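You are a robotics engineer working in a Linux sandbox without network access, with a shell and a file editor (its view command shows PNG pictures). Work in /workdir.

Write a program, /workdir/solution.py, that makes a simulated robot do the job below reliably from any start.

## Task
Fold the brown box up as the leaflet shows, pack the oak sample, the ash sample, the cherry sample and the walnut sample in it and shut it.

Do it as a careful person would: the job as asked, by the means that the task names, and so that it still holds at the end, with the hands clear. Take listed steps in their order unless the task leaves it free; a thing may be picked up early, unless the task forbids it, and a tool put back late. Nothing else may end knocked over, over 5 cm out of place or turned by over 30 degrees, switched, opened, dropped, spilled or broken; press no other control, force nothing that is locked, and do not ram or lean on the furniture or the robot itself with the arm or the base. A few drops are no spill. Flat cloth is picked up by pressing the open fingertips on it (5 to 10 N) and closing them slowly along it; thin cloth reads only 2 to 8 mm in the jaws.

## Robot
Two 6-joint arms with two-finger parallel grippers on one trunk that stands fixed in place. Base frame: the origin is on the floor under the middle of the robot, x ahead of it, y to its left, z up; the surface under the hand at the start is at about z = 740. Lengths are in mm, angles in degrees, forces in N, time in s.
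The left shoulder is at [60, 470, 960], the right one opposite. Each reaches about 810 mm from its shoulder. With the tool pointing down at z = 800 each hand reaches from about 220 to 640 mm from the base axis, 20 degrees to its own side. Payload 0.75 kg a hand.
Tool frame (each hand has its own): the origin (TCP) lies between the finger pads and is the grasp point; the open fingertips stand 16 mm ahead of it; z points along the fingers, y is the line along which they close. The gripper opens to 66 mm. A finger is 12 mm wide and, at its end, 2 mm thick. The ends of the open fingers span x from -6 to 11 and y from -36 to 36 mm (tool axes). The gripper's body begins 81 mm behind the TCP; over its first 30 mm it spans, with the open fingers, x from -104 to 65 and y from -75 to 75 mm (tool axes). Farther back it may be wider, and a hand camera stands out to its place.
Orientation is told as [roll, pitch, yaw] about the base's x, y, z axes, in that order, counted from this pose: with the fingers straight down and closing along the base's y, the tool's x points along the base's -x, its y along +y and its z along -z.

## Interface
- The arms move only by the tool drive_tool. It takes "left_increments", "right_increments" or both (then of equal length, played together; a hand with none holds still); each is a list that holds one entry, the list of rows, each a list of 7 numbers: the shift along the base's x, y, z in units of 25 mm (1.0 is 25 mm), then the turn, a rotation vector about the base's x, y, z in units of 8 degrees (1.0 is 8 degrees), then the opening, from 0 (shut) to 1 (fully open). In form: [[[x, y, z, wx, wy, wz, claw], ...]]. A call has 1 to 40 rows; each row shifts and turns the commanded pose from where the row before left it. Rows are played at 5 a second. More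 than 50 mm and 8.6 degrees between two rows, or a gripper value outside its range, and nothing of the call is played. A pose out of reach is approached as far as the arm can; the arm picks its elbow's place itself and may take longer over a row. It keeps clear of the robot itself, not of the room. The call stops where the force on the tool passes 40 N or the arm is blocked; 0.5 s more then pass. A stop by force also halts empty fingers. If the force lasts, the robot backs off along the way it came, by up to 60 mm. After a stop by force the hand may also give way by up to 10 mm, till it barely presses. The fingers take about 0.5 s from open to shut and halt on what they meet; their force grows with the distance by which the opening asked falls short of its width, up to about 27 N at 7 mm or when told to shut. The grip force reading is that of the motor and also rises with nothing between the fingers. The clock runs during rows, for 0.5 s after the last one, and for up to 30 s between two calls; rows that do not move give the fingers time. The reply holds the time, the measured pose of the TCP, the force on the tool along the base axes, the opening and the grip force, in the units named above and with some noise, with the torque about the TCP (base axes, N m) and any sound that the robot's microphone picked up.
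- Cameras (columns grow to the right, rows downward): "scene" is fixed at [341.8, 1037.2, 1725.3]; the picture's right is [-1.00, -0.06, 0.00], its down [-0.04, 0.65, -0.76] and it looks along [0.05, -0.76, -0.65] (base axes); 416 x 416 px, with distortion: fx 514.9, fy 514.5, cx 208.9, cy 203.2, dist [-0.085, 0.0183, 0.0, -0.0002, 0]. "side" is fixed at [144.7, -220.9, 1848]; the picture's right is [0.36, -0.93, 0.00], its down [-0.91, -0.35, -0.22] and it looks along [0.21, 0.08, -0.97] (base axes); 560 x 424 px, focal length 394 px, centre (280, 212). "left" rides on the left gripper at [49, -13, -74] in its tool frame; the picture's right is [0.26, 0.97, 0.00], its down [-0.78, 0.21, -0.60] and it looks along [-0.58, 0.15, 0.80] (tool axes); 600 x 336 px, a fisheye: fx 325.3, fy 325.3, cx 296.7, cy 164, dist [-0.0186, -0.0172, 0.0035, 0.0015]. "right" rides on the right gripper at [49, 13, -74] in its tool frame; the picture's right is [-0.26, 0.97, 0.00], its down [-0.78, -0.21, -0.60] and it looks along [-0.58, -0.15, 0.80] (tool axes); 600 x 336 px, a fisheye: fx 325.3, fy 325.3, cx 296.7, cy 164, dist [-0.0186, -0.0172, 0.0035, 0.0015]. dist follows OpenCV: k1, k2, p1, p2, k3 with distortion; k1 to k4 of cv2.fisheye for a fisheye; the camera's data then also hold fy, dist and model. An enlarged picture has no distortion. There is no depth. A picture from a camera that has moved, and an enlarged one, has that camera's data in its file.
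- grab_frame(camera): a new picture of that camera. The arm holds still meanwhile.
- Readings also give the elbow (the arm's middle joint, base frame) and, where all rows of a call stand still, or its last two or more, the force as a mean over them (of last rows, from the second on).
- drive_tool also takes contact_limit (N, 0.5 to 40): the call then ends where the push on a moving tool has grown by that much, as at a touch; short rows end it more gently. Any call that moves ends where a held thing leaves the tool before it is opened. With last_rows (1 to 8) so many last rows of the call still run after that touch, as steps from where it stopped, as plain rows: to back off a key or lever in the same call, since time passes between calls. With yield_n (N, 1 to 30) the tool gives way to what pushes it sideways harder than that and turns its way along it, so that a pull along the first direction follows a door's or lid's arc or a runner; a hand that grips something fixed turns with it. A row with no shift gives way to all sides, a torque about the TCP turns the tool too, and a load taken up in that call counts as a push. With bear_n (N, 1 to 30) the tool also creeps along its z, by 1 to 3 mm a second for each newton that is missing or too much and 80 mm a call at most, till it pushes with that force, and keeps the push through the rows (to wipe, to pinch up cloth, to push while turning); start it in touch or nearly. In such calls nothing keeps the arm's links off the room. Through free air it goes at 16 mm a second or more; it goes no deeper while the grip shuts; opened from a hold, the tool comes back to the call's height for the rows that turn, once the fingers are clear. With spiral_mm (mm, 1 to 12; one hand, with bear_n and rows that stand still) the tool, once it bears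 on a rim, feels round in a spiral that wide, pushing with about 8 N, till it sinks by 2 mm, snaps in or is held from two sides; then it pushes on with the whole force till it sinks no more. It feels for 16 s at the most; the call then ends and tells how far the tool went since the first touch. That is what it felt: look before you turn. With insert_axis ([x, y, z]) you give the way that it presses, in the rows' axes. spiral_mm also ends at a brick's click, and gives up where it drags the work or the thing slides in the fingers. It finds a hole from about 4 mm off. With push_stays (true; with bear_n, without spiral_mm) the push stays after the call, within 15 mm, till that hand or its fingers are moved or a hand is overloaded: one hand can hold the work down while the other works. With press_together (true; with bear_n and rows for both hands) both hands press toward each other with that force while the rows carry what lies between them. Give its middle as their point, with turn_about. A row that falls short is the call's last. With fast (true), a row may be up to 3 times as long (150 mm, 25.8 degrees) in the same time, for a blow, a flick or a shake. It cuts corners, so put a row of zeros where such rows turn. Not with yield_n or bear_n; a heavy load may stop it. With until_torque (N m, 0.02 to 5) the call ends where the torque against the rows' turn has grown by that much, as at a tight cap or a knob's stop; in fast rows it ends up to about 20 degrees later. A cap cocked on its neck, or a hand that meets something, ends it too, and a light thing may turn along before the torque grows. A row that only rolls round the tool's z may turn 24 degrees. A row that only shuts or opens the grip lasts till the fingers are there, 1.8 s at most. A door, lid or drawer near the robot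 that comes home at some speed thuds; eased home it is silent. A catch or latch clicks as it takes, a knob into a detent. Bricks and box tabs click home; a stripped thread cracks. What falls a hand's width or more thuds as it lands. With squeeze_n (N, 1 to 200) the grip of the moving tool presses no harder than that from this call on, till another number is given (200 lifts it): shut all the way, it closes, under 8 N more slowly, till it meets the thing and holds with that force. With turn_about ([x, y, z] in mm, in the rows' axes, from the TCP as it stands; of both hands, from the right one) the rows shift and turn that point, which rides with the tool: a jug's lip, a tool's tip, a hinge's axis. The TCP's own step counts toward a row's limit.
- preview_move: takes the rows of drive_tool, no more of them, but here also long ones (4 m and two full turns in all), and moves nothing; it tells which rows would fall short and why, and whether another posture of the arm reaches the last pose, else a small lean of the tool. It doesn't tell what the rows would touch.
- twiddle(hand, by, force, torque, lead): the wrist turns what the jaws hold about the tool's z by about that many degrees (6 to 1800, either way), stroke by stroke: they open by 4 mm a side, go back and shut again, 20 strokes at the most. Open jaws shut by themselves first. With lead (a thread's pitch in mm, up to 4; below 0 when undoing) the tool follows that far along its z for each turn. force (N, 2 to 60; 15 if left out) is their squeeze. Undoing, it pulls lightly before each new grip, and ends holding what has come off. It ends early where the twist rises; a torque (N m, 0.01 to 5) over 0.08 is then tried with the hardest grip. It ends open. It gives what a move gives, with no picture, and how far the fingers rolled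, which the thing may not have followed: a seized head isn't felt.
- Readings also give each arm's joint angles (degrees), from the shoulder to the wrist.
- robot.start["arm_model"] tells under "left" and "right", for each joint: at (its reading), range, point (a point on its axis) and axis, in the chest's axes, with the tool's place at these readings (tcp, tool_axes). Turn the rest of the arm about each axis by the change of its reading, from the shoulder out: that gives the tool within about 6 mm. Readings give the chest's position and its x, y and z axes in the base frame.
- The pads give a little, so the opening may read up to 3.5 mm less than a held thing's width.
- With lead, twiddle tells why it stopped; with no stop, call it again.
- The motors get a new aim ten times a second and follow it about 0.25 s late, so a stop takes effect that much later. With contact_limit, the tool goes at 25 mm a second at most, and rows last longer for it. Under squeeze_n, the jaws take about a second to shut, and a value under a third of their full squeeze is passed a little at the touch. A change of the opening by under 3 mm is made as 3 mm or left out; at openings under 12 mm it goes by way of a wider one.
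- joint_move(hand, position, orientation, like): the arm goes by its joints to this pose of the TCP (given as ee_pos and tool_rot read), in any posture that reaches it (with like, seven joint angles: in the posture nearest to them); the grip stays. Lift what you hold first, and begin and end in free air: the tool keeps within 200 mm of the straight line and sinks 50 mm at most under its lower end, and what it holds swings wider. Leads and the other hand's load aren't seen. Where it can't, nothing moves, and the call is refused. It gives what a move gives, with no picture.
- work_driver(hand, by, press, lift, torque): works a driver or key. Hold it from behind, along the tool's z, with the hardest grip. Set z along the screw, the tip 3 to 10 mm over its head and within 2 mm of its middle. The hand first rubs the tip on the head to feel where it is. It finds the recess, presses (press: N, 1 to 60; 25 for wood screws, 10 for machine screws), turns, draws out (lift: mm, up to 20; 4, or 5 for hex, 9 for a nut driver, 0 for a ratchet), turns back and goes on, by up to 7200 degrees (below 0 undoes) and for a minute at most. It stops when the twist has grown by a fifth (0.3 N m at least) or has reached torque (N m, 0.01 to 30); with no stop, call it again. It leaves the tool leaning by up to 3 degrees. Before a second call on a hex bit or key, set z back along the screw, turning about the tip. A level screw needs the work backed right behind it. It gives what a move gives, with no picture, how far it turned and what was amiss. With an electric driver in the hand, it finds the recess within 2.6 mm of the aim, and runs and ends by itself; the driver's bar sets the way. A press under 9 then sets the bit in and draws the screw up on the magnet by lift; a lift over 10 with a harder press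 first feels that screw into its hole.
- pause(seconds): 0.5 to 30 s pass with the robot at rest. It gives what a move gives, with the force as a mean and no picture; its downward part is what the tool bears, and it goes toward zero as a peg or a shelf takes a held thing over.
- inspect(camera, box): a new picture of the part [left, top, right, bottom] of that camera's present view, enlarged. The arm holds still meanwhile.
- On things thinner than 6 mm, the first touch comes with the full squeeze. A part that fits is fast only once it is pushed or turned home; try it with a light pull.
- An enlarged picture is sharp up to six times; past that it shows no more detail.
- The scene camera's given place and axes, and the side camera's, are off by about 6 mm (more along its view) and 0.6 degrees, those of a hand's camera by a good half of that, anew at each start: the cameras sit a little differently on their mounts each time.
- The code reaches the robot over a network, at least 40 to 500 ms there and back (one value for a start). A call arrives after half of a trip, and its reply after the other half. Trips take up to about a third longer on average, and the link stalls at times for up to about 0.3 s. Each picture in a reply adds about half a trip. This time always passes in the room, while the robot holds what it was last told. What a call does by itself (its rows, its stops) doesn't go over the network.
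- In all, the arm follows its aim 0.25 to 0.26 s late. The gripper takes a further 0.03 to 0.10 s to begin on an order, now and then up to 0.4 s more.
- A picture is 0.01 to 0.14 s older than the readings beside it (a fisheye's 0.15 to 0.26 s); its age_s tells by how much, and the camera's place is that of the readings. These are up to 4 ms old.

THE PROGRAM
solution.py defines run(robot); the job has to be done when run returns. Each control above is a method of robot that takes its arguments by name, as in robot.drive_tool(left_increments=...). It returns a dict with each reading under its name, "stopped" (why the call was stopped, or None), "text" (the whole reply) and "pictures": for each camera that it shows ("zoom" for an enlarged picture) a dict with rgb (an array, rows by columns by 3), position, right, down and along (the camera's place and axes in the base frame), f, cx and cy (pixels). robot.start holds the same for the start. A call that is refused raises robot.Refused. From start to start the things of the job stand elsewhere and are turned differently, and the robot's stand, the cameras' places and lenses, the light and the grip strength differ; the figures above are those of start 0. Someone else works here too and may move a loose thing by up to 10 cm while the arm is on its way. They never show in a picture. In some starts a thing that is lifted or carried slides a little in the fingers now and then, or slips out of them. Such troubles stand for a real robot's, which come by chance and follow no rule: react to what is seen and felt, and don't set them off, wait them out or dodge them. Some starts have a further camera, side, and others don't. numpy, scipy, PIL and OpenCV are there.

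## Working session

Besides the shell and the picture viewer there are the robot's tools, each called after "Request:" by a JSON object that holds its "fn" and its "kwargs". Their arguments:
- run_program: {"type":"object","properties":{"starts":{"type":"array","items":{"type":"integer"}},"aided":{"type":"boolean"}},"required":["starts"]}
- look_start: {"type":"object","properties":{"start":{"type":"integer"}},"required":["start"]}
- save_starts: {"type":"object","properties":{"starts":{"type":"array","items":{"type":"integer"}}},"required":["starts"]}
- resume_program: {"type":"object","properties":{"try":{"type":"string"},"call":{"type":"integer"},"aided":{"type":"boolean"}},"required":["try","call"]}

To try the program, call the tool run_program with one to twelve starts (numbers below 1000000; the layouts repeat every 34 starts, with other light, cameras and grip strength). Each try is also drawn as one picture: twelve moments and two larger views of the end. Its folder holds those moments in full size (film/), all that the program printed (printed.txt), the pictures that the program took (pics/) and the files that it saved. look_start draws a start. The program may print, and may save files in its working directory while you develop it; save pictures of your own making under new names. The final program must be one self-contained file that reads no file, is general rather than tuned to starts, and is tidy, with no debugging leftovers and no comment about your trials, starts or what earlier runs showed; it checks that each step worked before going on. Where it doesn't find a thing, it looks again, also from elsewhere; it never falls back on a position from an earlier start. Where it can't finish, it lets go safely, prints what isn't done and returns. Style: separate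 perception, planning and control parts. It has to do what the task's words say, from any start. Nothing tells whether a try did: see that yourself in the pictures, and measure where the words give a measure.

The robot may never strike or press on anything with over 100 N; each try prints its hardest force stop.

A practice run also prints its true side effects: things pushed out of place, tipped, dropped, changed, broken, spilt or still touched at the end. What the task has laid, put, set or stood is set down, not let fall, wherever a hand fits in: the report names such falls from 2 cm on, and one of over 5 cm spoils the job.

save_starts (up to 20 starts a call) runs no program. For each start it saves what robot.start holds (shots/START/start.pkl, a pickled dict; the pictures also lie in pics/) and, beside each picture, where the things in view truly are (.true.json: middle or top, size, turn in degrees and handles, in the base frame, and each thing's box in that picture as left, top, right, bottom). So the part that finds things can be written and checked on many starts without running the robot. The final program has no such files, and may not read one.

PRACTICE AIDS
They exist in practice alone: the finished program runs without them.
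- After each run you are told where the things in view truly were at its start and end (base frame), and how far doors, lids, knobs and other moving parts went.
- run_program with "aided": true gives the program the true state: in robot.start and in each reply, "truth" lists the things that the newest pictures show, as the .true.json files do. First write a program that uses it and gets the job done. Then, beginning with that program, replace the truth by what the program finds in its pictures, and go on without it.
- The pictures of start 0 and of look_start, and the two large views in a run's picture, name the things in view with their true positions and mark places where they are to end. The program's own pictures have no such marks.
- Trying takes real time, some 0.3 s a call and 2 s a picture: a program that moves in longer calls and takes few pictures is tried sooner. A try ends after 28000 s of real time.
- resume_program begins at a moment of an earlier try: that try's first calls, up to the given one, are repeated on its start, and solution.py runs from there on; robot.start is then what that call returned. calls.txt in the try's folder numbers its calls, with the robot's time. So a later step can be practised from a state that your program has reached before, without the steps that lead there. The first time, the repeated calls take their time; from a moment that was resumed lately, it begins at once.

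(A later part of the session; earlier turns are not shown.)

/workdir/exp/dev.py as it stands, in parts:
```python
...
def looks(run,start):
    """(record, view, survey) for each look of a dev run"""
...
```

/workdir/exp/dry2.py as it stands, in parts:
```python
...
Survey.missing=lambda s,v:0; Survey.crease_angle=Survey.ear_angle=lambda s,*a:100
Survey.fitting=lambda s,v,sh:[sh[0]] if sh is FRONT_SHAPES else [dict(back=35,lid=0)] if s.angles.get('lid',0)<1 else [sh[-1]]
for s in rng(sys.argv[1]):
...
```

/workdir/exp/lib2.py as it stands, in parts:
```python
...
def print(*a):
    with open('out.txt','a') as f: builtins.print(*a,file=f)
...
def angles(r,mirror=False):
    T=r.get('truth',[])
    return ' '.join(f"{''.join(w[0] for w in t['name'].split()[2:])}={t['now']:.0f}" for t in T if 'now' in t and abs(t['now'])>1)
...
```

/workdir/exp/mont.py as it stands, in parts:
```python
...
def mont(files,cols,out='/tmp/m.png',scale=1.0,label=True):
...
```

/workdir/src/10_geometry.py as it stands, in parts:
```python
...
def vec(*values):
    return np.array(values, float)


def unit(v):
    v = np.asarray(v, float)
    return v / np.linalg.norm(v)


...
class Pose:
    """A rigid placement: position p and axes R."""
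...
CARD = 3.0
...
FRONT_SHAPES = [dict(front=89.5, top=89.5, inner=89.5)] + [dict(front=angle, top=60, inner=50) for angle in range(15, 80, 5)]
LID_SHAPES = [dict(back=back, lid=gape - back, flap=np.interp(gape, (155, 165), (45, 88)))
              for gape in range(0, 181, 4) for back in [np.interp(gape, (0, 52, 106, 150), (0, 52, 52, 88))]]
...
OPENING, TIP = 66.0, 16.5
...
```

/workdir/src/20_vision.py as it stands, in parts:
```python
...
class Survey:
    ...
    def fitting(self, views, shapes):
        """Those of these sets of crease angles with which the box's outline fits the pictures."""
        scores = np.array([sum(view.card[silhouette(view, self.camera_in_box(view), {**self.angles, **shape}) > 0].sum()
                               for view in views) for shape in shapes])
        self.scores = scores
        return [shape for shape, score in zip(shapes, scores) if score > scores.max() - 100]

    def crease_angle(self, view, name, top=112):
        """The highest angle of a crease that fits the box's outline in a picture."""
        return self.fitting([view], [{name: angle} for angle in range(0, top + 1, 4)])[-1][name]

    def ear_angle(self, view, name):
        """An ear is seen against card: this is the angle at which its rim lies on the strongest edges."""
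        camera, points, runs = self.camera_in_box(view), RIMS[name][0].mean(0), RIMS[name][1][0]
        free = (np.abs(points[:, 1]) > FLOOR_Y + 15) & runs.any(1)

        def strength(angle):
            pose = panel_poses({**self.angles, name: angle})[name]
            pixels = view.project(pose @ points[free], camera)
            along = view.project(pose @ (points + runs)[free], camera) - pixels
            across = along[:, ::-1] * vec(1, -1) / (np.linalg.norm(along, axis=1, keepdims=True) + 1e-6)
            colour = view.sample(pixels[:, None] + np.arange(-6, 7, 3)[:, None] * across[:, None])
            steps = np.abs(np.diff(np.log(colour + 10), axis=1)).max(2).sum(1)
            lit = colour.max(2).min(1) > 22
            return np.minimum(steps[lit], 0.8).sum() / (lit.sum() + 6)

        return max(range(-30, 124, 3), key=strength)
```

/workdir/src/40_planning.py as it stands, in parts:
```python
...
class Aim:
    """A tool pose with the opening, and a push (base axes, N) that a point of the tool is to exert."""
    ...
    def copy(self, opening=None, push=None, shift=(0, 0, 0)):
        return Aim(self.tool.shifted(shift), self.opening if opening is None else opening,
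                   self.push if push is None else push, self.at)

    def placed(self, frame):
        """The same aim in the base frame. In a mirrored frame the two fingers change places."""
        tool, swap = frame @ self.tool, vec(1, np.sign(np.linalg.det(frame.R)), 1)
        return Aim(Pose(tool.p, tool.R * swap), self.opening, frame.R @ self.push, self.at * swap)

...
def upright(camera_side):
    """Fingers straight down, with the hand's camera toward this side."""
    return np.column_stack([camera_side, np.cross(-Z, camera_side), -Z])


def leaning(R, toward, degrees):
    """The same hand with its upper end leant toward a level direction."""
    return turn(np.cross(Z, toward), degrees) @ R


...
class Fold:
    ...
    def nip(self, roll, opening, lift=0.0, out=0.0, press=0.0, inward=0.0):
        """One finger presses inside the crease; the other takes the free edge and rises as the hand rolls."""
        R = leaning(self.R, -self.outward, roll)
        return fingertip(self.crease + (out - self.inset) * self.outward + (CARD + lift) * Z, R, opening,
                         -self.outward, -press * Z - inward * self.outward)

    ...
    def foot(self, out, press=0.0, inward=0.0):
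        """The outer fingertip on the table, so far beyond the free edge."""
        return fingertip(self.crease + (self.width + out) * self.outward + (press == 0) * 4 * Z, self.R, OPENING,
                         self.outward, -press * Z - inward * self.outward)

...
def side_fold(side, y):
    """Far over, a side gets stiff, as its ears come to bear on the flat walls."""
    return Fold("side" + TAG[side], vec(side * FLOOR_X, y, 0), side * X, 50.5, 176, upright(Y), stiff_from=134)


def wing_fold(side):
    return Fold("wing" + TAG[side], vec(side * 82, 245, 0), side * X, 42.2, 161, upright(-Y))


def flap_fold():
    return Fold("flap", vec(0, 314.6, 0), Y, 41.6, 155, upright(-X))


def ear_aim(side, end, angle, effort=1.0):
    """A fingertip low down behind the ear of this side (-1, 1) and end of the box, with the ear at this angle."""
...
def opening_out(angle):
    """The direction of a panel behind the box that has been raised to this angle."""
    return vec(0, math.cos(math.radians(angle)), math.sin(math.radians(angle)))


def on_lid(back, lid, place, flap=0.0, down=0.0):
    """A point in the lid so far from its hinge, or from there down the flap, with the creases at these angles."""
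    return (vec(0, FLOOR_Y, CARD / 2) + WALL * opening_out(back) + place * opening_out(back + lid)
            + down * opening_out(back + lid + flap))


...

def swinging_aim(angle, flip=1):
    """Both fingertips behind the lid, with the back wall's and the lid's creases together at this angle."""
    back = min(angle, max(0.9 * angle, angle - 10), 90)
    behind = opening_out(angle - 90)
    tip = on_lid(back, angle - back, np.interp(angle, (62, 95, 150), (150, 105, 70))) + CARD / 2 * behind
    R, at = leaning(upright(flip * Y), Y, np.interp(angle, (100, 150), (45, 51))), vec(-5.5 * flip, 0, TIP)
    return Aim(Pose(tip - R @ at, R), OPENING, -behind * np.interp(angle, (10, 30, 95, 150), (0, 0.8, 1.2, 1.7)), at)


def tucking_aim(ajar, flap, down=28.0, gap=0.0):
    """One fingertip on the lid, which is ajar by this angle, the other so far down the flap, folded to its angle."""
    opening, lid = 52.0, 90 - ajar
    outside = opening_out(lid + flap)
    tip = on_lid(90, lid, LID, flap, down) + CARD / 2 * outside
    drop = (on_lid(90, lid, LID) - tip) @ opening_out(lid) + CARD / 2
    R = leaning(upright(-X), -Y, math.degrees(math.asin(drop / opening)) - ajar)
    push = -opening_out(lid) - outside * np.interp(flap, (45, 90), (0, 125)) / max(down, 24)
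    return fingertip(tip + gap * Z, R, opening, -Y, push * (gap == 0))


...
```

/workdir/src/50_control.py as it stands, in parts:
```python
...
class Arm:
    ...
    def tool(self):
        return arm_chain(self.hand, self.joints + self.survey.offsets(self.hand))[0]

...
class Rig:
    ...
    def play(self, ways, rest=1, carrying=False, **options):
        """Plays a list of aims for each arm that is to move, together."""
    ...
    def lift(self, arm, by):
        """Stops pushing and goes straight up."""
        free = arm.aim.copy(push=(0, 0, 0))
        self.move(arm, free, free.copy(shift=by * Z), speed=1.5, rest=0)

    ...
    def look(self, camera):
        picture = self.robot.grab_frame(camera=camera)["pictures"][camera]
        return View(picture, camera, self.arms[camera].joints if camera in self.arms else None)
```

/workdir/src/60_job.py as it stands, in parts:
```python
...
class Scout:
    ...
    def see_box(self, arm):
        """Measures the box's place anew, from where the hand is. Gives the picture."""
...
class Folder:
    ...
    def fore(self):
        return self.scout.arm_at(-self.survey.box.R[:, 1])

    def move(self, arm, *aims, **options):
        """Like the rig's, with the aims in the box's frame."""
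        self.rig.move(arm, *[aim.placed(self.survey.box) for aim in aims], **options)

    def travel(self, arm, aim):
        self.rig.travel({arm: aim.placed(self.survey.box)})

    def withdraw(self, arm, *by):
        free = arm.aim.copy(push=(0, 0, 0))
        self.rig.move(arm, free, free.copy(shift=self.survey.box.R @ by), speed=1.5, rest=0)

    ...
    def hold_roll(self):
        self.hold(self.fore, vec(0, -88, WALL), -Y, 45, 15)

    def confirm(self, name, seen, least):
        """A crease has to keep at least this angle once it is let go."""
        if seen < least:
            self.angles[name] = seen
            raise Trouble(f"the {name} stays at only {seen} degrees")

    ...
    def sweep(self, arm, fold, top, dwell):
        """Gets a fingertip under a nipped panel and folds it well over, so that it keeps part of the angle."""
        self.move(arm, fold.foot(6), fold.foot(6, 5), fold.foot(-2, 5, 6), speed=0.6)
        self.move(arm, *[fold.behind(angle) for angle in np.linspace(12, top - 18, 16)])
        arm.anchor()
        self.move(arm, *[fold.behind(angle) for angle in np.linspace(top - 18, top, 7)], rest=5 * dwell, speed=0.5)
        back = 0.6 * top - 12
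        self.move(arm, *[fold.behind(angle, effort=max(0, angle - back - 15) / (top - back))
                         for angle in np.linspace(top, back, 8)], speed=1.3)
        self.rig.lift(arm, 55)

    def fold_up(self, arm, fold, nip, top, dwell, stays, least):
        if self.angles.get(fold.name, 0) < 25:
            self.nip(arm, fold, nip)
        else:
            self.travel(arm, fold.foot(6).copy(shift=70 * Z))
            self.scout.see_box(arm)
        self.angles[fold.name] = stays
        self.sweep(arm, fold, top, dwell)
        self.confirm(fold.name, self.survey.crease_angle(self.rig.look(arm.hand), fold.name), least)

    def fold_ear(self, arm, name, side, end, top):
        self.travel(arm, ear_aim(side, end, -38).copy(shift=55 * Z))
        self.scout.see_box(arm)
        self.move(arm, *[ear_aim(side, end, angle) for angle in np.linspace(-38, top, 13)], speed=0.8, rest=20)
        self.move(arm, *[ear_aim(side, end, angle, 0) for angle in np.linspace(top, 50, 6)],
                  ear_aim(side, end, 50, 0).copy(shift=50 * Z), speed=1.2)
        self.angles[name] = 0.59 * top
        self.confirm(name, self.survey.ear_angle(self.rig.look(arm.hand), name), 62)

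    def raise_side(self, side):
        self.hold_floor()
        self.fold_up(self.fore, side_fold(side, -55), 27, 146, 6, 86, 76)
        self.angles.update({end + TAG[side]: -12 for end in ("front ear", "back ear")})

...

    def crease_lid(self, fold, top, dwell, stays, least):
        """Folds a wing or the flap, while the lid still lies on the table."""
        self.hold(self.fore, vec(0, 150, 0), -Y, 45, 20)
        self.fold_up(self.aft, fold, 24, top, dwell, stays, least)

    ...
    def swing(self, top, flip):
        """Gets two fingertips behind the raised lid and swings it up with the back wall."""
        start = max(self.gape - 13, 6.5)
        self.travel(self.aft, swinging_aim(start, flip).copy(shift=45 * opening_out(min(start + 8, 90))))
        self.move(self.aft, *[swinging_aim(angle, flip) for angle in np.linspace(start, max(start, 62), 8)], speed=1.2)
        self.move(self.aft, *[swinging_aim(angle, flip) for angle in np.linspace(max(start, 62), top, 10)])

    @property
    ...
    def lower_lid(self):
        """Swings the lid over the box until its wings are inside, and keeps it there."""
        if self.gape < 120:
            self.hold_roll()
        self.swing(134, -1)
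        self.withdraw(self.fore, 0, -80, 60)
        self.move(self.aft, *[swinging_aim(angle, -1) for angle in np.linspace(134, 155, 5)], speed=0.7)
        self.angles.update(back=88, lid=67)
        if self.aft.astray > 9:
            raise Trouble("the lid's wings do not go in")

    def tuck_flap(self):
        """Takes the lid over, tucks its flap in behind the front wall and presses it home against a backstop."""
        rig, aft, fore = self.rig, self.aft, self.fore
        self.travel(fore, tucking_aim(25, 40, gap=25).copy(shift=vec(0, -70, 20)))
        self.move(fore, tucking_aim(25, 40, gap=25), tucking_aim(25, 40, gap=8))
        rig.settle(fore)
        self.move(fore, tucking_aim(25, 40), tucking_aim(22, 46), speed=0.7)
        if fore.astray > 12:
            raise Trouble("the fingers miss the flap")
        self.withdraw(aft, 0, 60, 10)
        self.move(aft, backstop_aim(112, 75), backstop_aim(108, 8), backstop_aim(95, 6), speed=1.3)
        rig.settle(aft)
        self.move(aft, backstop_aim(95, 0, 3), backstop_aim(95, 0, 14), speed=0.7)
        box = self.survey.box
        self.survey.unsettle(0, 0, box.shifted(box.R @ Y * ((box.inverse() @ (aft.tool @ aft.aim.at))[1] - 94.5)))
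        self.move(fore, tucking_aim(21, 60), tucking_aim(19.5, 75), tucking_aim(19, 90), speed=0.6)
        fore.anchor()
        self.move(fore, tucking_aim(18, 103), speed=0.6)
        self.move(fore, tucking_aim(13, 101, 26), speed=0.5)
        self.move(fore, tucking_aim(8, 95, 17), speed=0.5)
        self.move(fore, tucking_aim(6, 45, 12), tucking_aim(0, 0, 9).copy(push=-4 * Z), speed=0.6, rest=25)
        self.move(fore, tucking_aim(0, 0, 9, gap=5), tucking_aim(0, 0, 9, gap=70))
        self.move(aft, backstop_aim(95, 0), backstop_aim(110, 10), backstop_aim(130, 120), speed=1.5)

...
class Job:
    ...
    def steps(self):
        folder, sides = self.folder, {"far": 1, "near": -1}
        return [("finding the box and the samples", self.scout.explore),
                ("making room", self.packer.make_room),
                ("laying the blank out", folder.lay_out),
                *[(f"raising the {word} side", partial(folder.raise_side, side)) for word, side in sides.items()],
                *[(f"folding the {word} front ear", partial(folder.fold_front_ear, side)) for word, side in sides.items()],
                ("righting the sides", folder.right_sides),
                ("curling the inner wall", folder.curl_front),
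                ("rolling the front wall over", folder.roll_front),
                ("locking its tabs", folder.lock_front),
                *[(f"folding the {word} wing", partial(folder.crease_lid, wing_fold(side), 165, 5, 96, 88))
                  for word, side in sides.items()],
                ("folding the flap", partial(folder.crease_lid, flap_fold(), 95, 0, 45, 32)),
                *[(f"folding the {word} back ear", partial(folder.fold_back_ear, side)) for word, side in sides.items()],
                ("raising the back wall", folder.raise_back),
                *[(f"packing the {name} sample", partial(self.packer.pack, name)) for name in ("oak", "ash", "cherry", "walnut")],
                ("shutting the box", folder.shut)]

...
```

```bash
cd /workdir; python3 - <<'EOF'
p='/workdir/src/60_job.py'; s=open(p).read()
def rep(a,b,n=1):
    global s
    assert s.count(a)>=1,a
    s=s.replace(a,b)
rep('''        self.move(arm, *[fold.behind(angle) for angle in np.linspace(top - 18, top, 7)], rest=5 * dwell, speed=0.5)
        back = 0.6 * top - 12
''','''        last = fold.behind(top).placed(self.survey.box)
        for shorts in ((18, 15, 12, 9, 6), (4,), (2,), (0,)):
            self.move(arm, *[fold.behind(top - short) for short in shorts], speed=0.5)
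            if (arm.tool.p - last.tool.p) @ unit(last.push) > 2.5:
                break
        self.rig.play({arm: [arm.aim]}, rest=5 * dwell)
        back = 0.6 * top - 12
''')
rep('''        self.rig.lift(arm, 55)

    def fold_up(self, arm, fold, nip, top, dwell, stays, least):
        if self.angles.get(fold.name, 0) < 25:
            self.nip(arm, fold, nip)
        else:
            self.travel(arm, fold.foot(6).copy(shift=70 * Z))
            self.scout.see_box(arm)
        self.angles[fold.name] = stays
        self.sweep(arm, fold, top, dwell)
        self.confirm(fold.name, self.survey.crease_angle(self.rig.look(arm.hand), fold.name), least)
''','''        self.rig.lift(arm, 55)

    def fold_up(self, arm, fold, nip, top, dwell, stays):
        """Folds a panel so that it stays at about an angle; twice, if it springs back too far."""
        for _ in range(2):
            if self.angles.get(fold.name, 0) < 25:
                self.nip(arm, fold, nip)
            else:
                self.travel(arm, fold.foot(6).copy(shift=70 * Z))
            self.angles[fold.name] = stays
            self.sweep(arm, fold, top, dwell)
            self.withdraw(arm, *(15 * Z - 65 * fold.outward))
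            self.angles[fold.name] = seen = self.survey.crease_angle(self.scout.see_box(arm), fold.name)
            if seen >= stays - 5:
                return
        self.confirm(fold.name, seen, stays - 12)
''')
rep("side_fold(side, -55), 27, 146, 6, 86, 76)","side_fold(side, -55), 27, 146, 5, 86)")
rep("ear_aim(side, end, -38).copy","ear_aim(side, end, -55).copy")
rep("np.linspace(-38, top, 13)","np.linspace(-55, top, 14)")
rep("def crease_lid(self, fold, top, dwell, stays, least):","def crease_lid(self, fold, top, dwell, stays):")
rep("fold, 24, top, dwell, stays, least)","fold, 24, top, dwell, stays)")
rep("wing_fold(side), 165, 5, 96, 88)","wing_fold(side), 172, 4, 99)")
rep("flap_fold(), 95, 0, 45, 32)","flap_fold(), 108, 0, 56)")
rep('''        self.move(self.aft, *[swinging_aim(angle, flip) for angle in np.linspace(start, max(start, 62), 8)], speed=1.2)
        self.move(self.aft, *[swinging_aim(angle, flip) for angle in np.linspace(max(start, 62), top, 10)])
''','''        self.move(self.aft, *[swinging_aim(angle, flip, bent) for angle in np.linspace(start, max(start, 62), 8)], speed=1.2)
        self.move(self.aft, *[swinging_aim(angle, flip, bent) for angle in np.linspace(max(start, 62), top, 14)])
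''')
rep('''        start = max(self.gape - 13, 6.5)
        self.travel(self.aft, swinging_aim(start, flip).copy''','''        start, bent = max(self.gape - 16, 6.5), self.angles.get("lid", 0)
        self.travel(self.aft, swinging_aim(start, flip, bent).copy''')
rep('''        if self.gape < 120:
            self.hold_roll()
        self.swing(134, -1)
        self.withdraw(self.fore, 0, -80, 60)
        self.move(self.aft, *[swinging_aim(angle, -1) for angle in np.linspace(134, 155, 5)], speed=0.7)
''','''        bent = self.angles["lid"]
        middle = float(np.clip(95 + bent, 134, 149))
        if self.gape < 140:
            self.hold_roll()
        self.swing(middle, -1)
        self.withdraw(self.fore, 0, -80, 60)
        self.move(self.aft, *[swinging_aim(angle, -1, bent) for angle in np.linspace(middle, 155, 5)], speed=0.7)
''')
rep("tucking_aim(25, 40","tucking_aim(25, 50")
rep("tucking_aim(22, 46)","tucking_aim(22, 56)")
rep("tucking_aim(21, 60), tucking_aim(19.5, 75), tucking_aim(19, 90), speed=0.6)\n","tucking_aim(21, 66), tucking_aim(19.5, 78), tucking_aim(19, 90), speed=0.6)\n        rig.look(fore.hand)\n")
open(p,'w').write(s)

p='/workdir/src/40_planning.py'; s=open(p).read()
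rep('''def swinging_aim(angle, flip=1):
    """Both fingertips behind the lid, with the back wall's and the lid's creases together at this angle."""
    back = min(angle, max(0.9 * angle, angle - 10), 90)
    behind = opening_out(angle - 90)
    tip = on_lid(back, angle - back, np.interp(angle, (62, 95, 150), (150, 105, 70))) + CARD / 2 * behind
    R, at = leaning(upright(flip * Y), Y, np.interp(angle, (100, 150), (45, 51))), vec(-5.5 * flip, 0, TIP)
    return Aim(Pose(tip - R @ at, R), OPENING, -behind * np.interp(angle, (10, 30, 95, 150), (0, 0.8, 1.2, 1.7)), at)
''','''def swinging_aim(angle, flip=1, bent=0.0):
    """Both fingertips behind the lid, with the back wall's and the lid's creases together at this angle.

    A lid whose crease is bent already gets pushed at its hinge until the back wall stands, lest its wings hit the ears.
    """
    back = min(angle - max(min(0.1 * angle, 10), bent), 90)
    place, push = np.interp(angle, (62, 95, 150), (150, 105, 70)), np.interp(angle, (10, 30, 95, 150), (0, 0.8, 1.2, 1.7))
    if bent > 15:
        place, push = np.interp(angle, (min(90 + bent, 148), 155), (4, 55)), np.interp(back, (45, 90), (0, 2.5))
    behind = opening_out(angle - 90)
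    tip = on_lid(back, angle - back, place) + CARD / 2 * behind
    R, at = leaning(upright(flip * Y), Y, np.interp(angle, (100, 150), (45, 51))), vec(-5.5 * flip, 0, TIP)
    return Aim(Pose(tip - R @ at, R), OPENING, -behind * push, at)
''')
rep("np.interp(flap, (45, 90), (0, 125))","np.interp(flap, (55, 92), (0, 125))")
open(p,'w').write(s)
p='/workdir/src/10_geometry.py'; s=open(p).read()
rep("(155, 165), (45, 88)","(155, 165), (56, 88)")
open(p,'w').write(s)
p='/workdir/src/20_vision.py'; s=open(p).read()
rep('''        """The highest angle of a crease that fits the box's outline in a picture."""
        return self.fitting([view], [{name: angle} for angle in range(0, top + 1, 4)])[-1][name]''','''        """The highest angle of a crease that fits the box's outline in a picture."""
        return self.fitting([view], [{name: angle} for angle in range(0, top + 1, 2)])[-1][name]''')
rep("range(-30, 124, 3)","range(-45, 124, 3)")
open(p,'w').write(s)
p='/workdir/exp/dry2.py'; s=open(p).read()
rep("[dict(back=35,lid=0)] if","[dict(back=35,lid=0) if 'BENT' not in os.environ or job.scout.samples else dict(back=52,lid=54)] if")
open(p,'w').write(s)
EOF
timeout 550 python3 exp/dry2.py 0,17 0-21 | grep -v moved; BENT=1 timeout 550 python3 exp/dry2.py 0,17 0-21 | grep -v moved
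python3 - <<'EOF'
exec(open('/workdir/exp/dev.py').read())
L=[l['png'] for l,v,s in looks(58,699) if 'stow' in l['tag']]
print(' '.join(L)); os.system('python3 exp/mont.py 2 0.8 '+' '.join(L))
EOF
```

```text
layout 0
    right_sides {'gap': 21}
    hold<hold_roll {'gap': 30}
   time 841
layout 17
    right_sides {'gap': 27}
    hold<hold_roll {'gap': 35}
   time 853
layout 0
    right_sides {'gap': 21}
    hold<hold_roll {'gap': 30}
   time 838
layout 17
    right_sides {'gap': 27}
    hold<hold_roll {'gap': 35}
   time 850
/workdir/runs/058_start699/pics/340_left.png /workdir/runs/058_start699/pics/346_left.png /workdir/runs/058_start699/pics/361_right.png /workdir/runs/058_start699/pics/369_right.png /workdir/runs/058_start699/pics/384_left.png /workdir/runs/058_start699/pics/390_left.png /workdir/runs/058_start699/pics/416_right.png /workdir/runs/058_start699/pics/423_right.png
```

View /tmp/m.png

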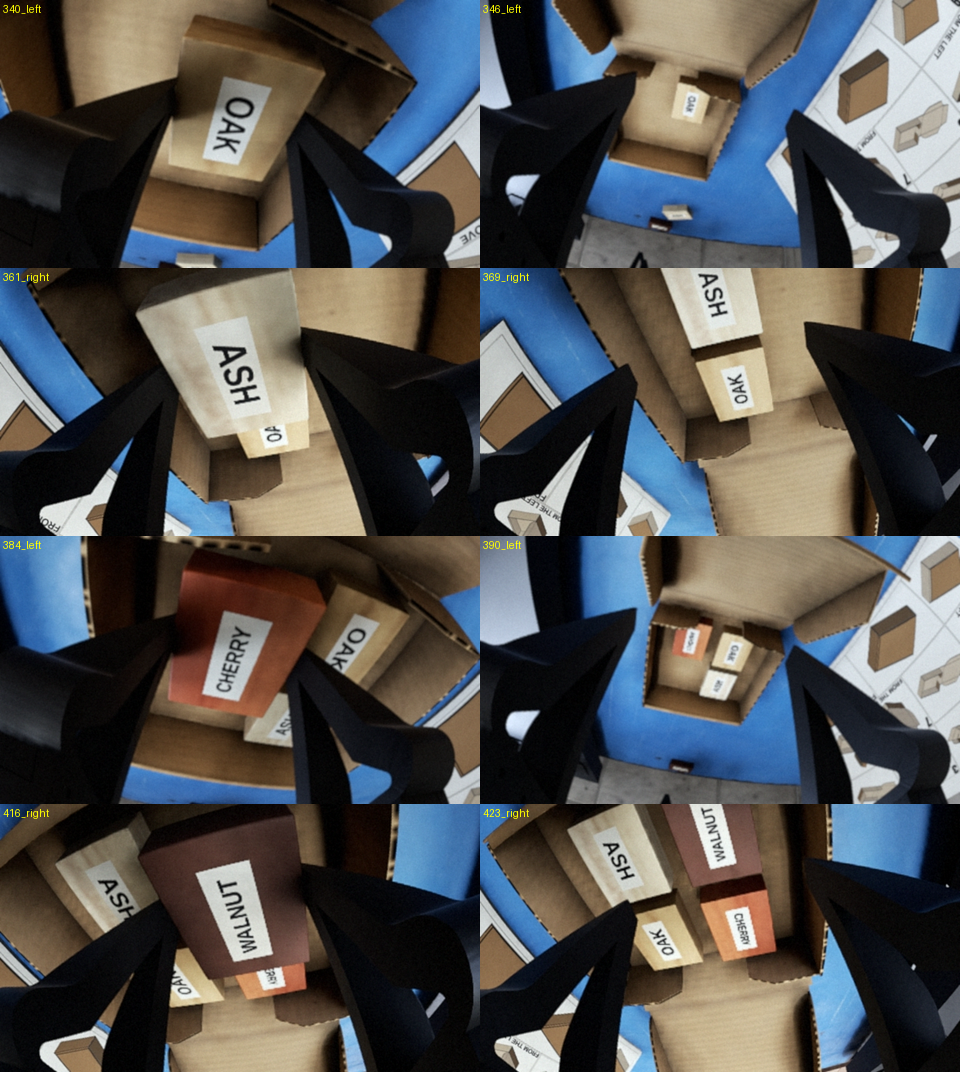

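```bash
cd /workdir && ls && wc -l src/*.py
```

```text
dry.sh
exp
exp_bak_1400
last.sh
log.sh
pics
runs
shots
show.sh
show2.sh
solution.py
src
src_bak_1600
src_bak_run58
start0
sum.sh
   14 src/00_head.py
  187 src/10_geometry.py
  291 src/20_vision.py
   91 src/30_samples.py
  399 src/40_planning.py
  196 src/50_control.py
  645 src/60_job.py
 1823 total
```

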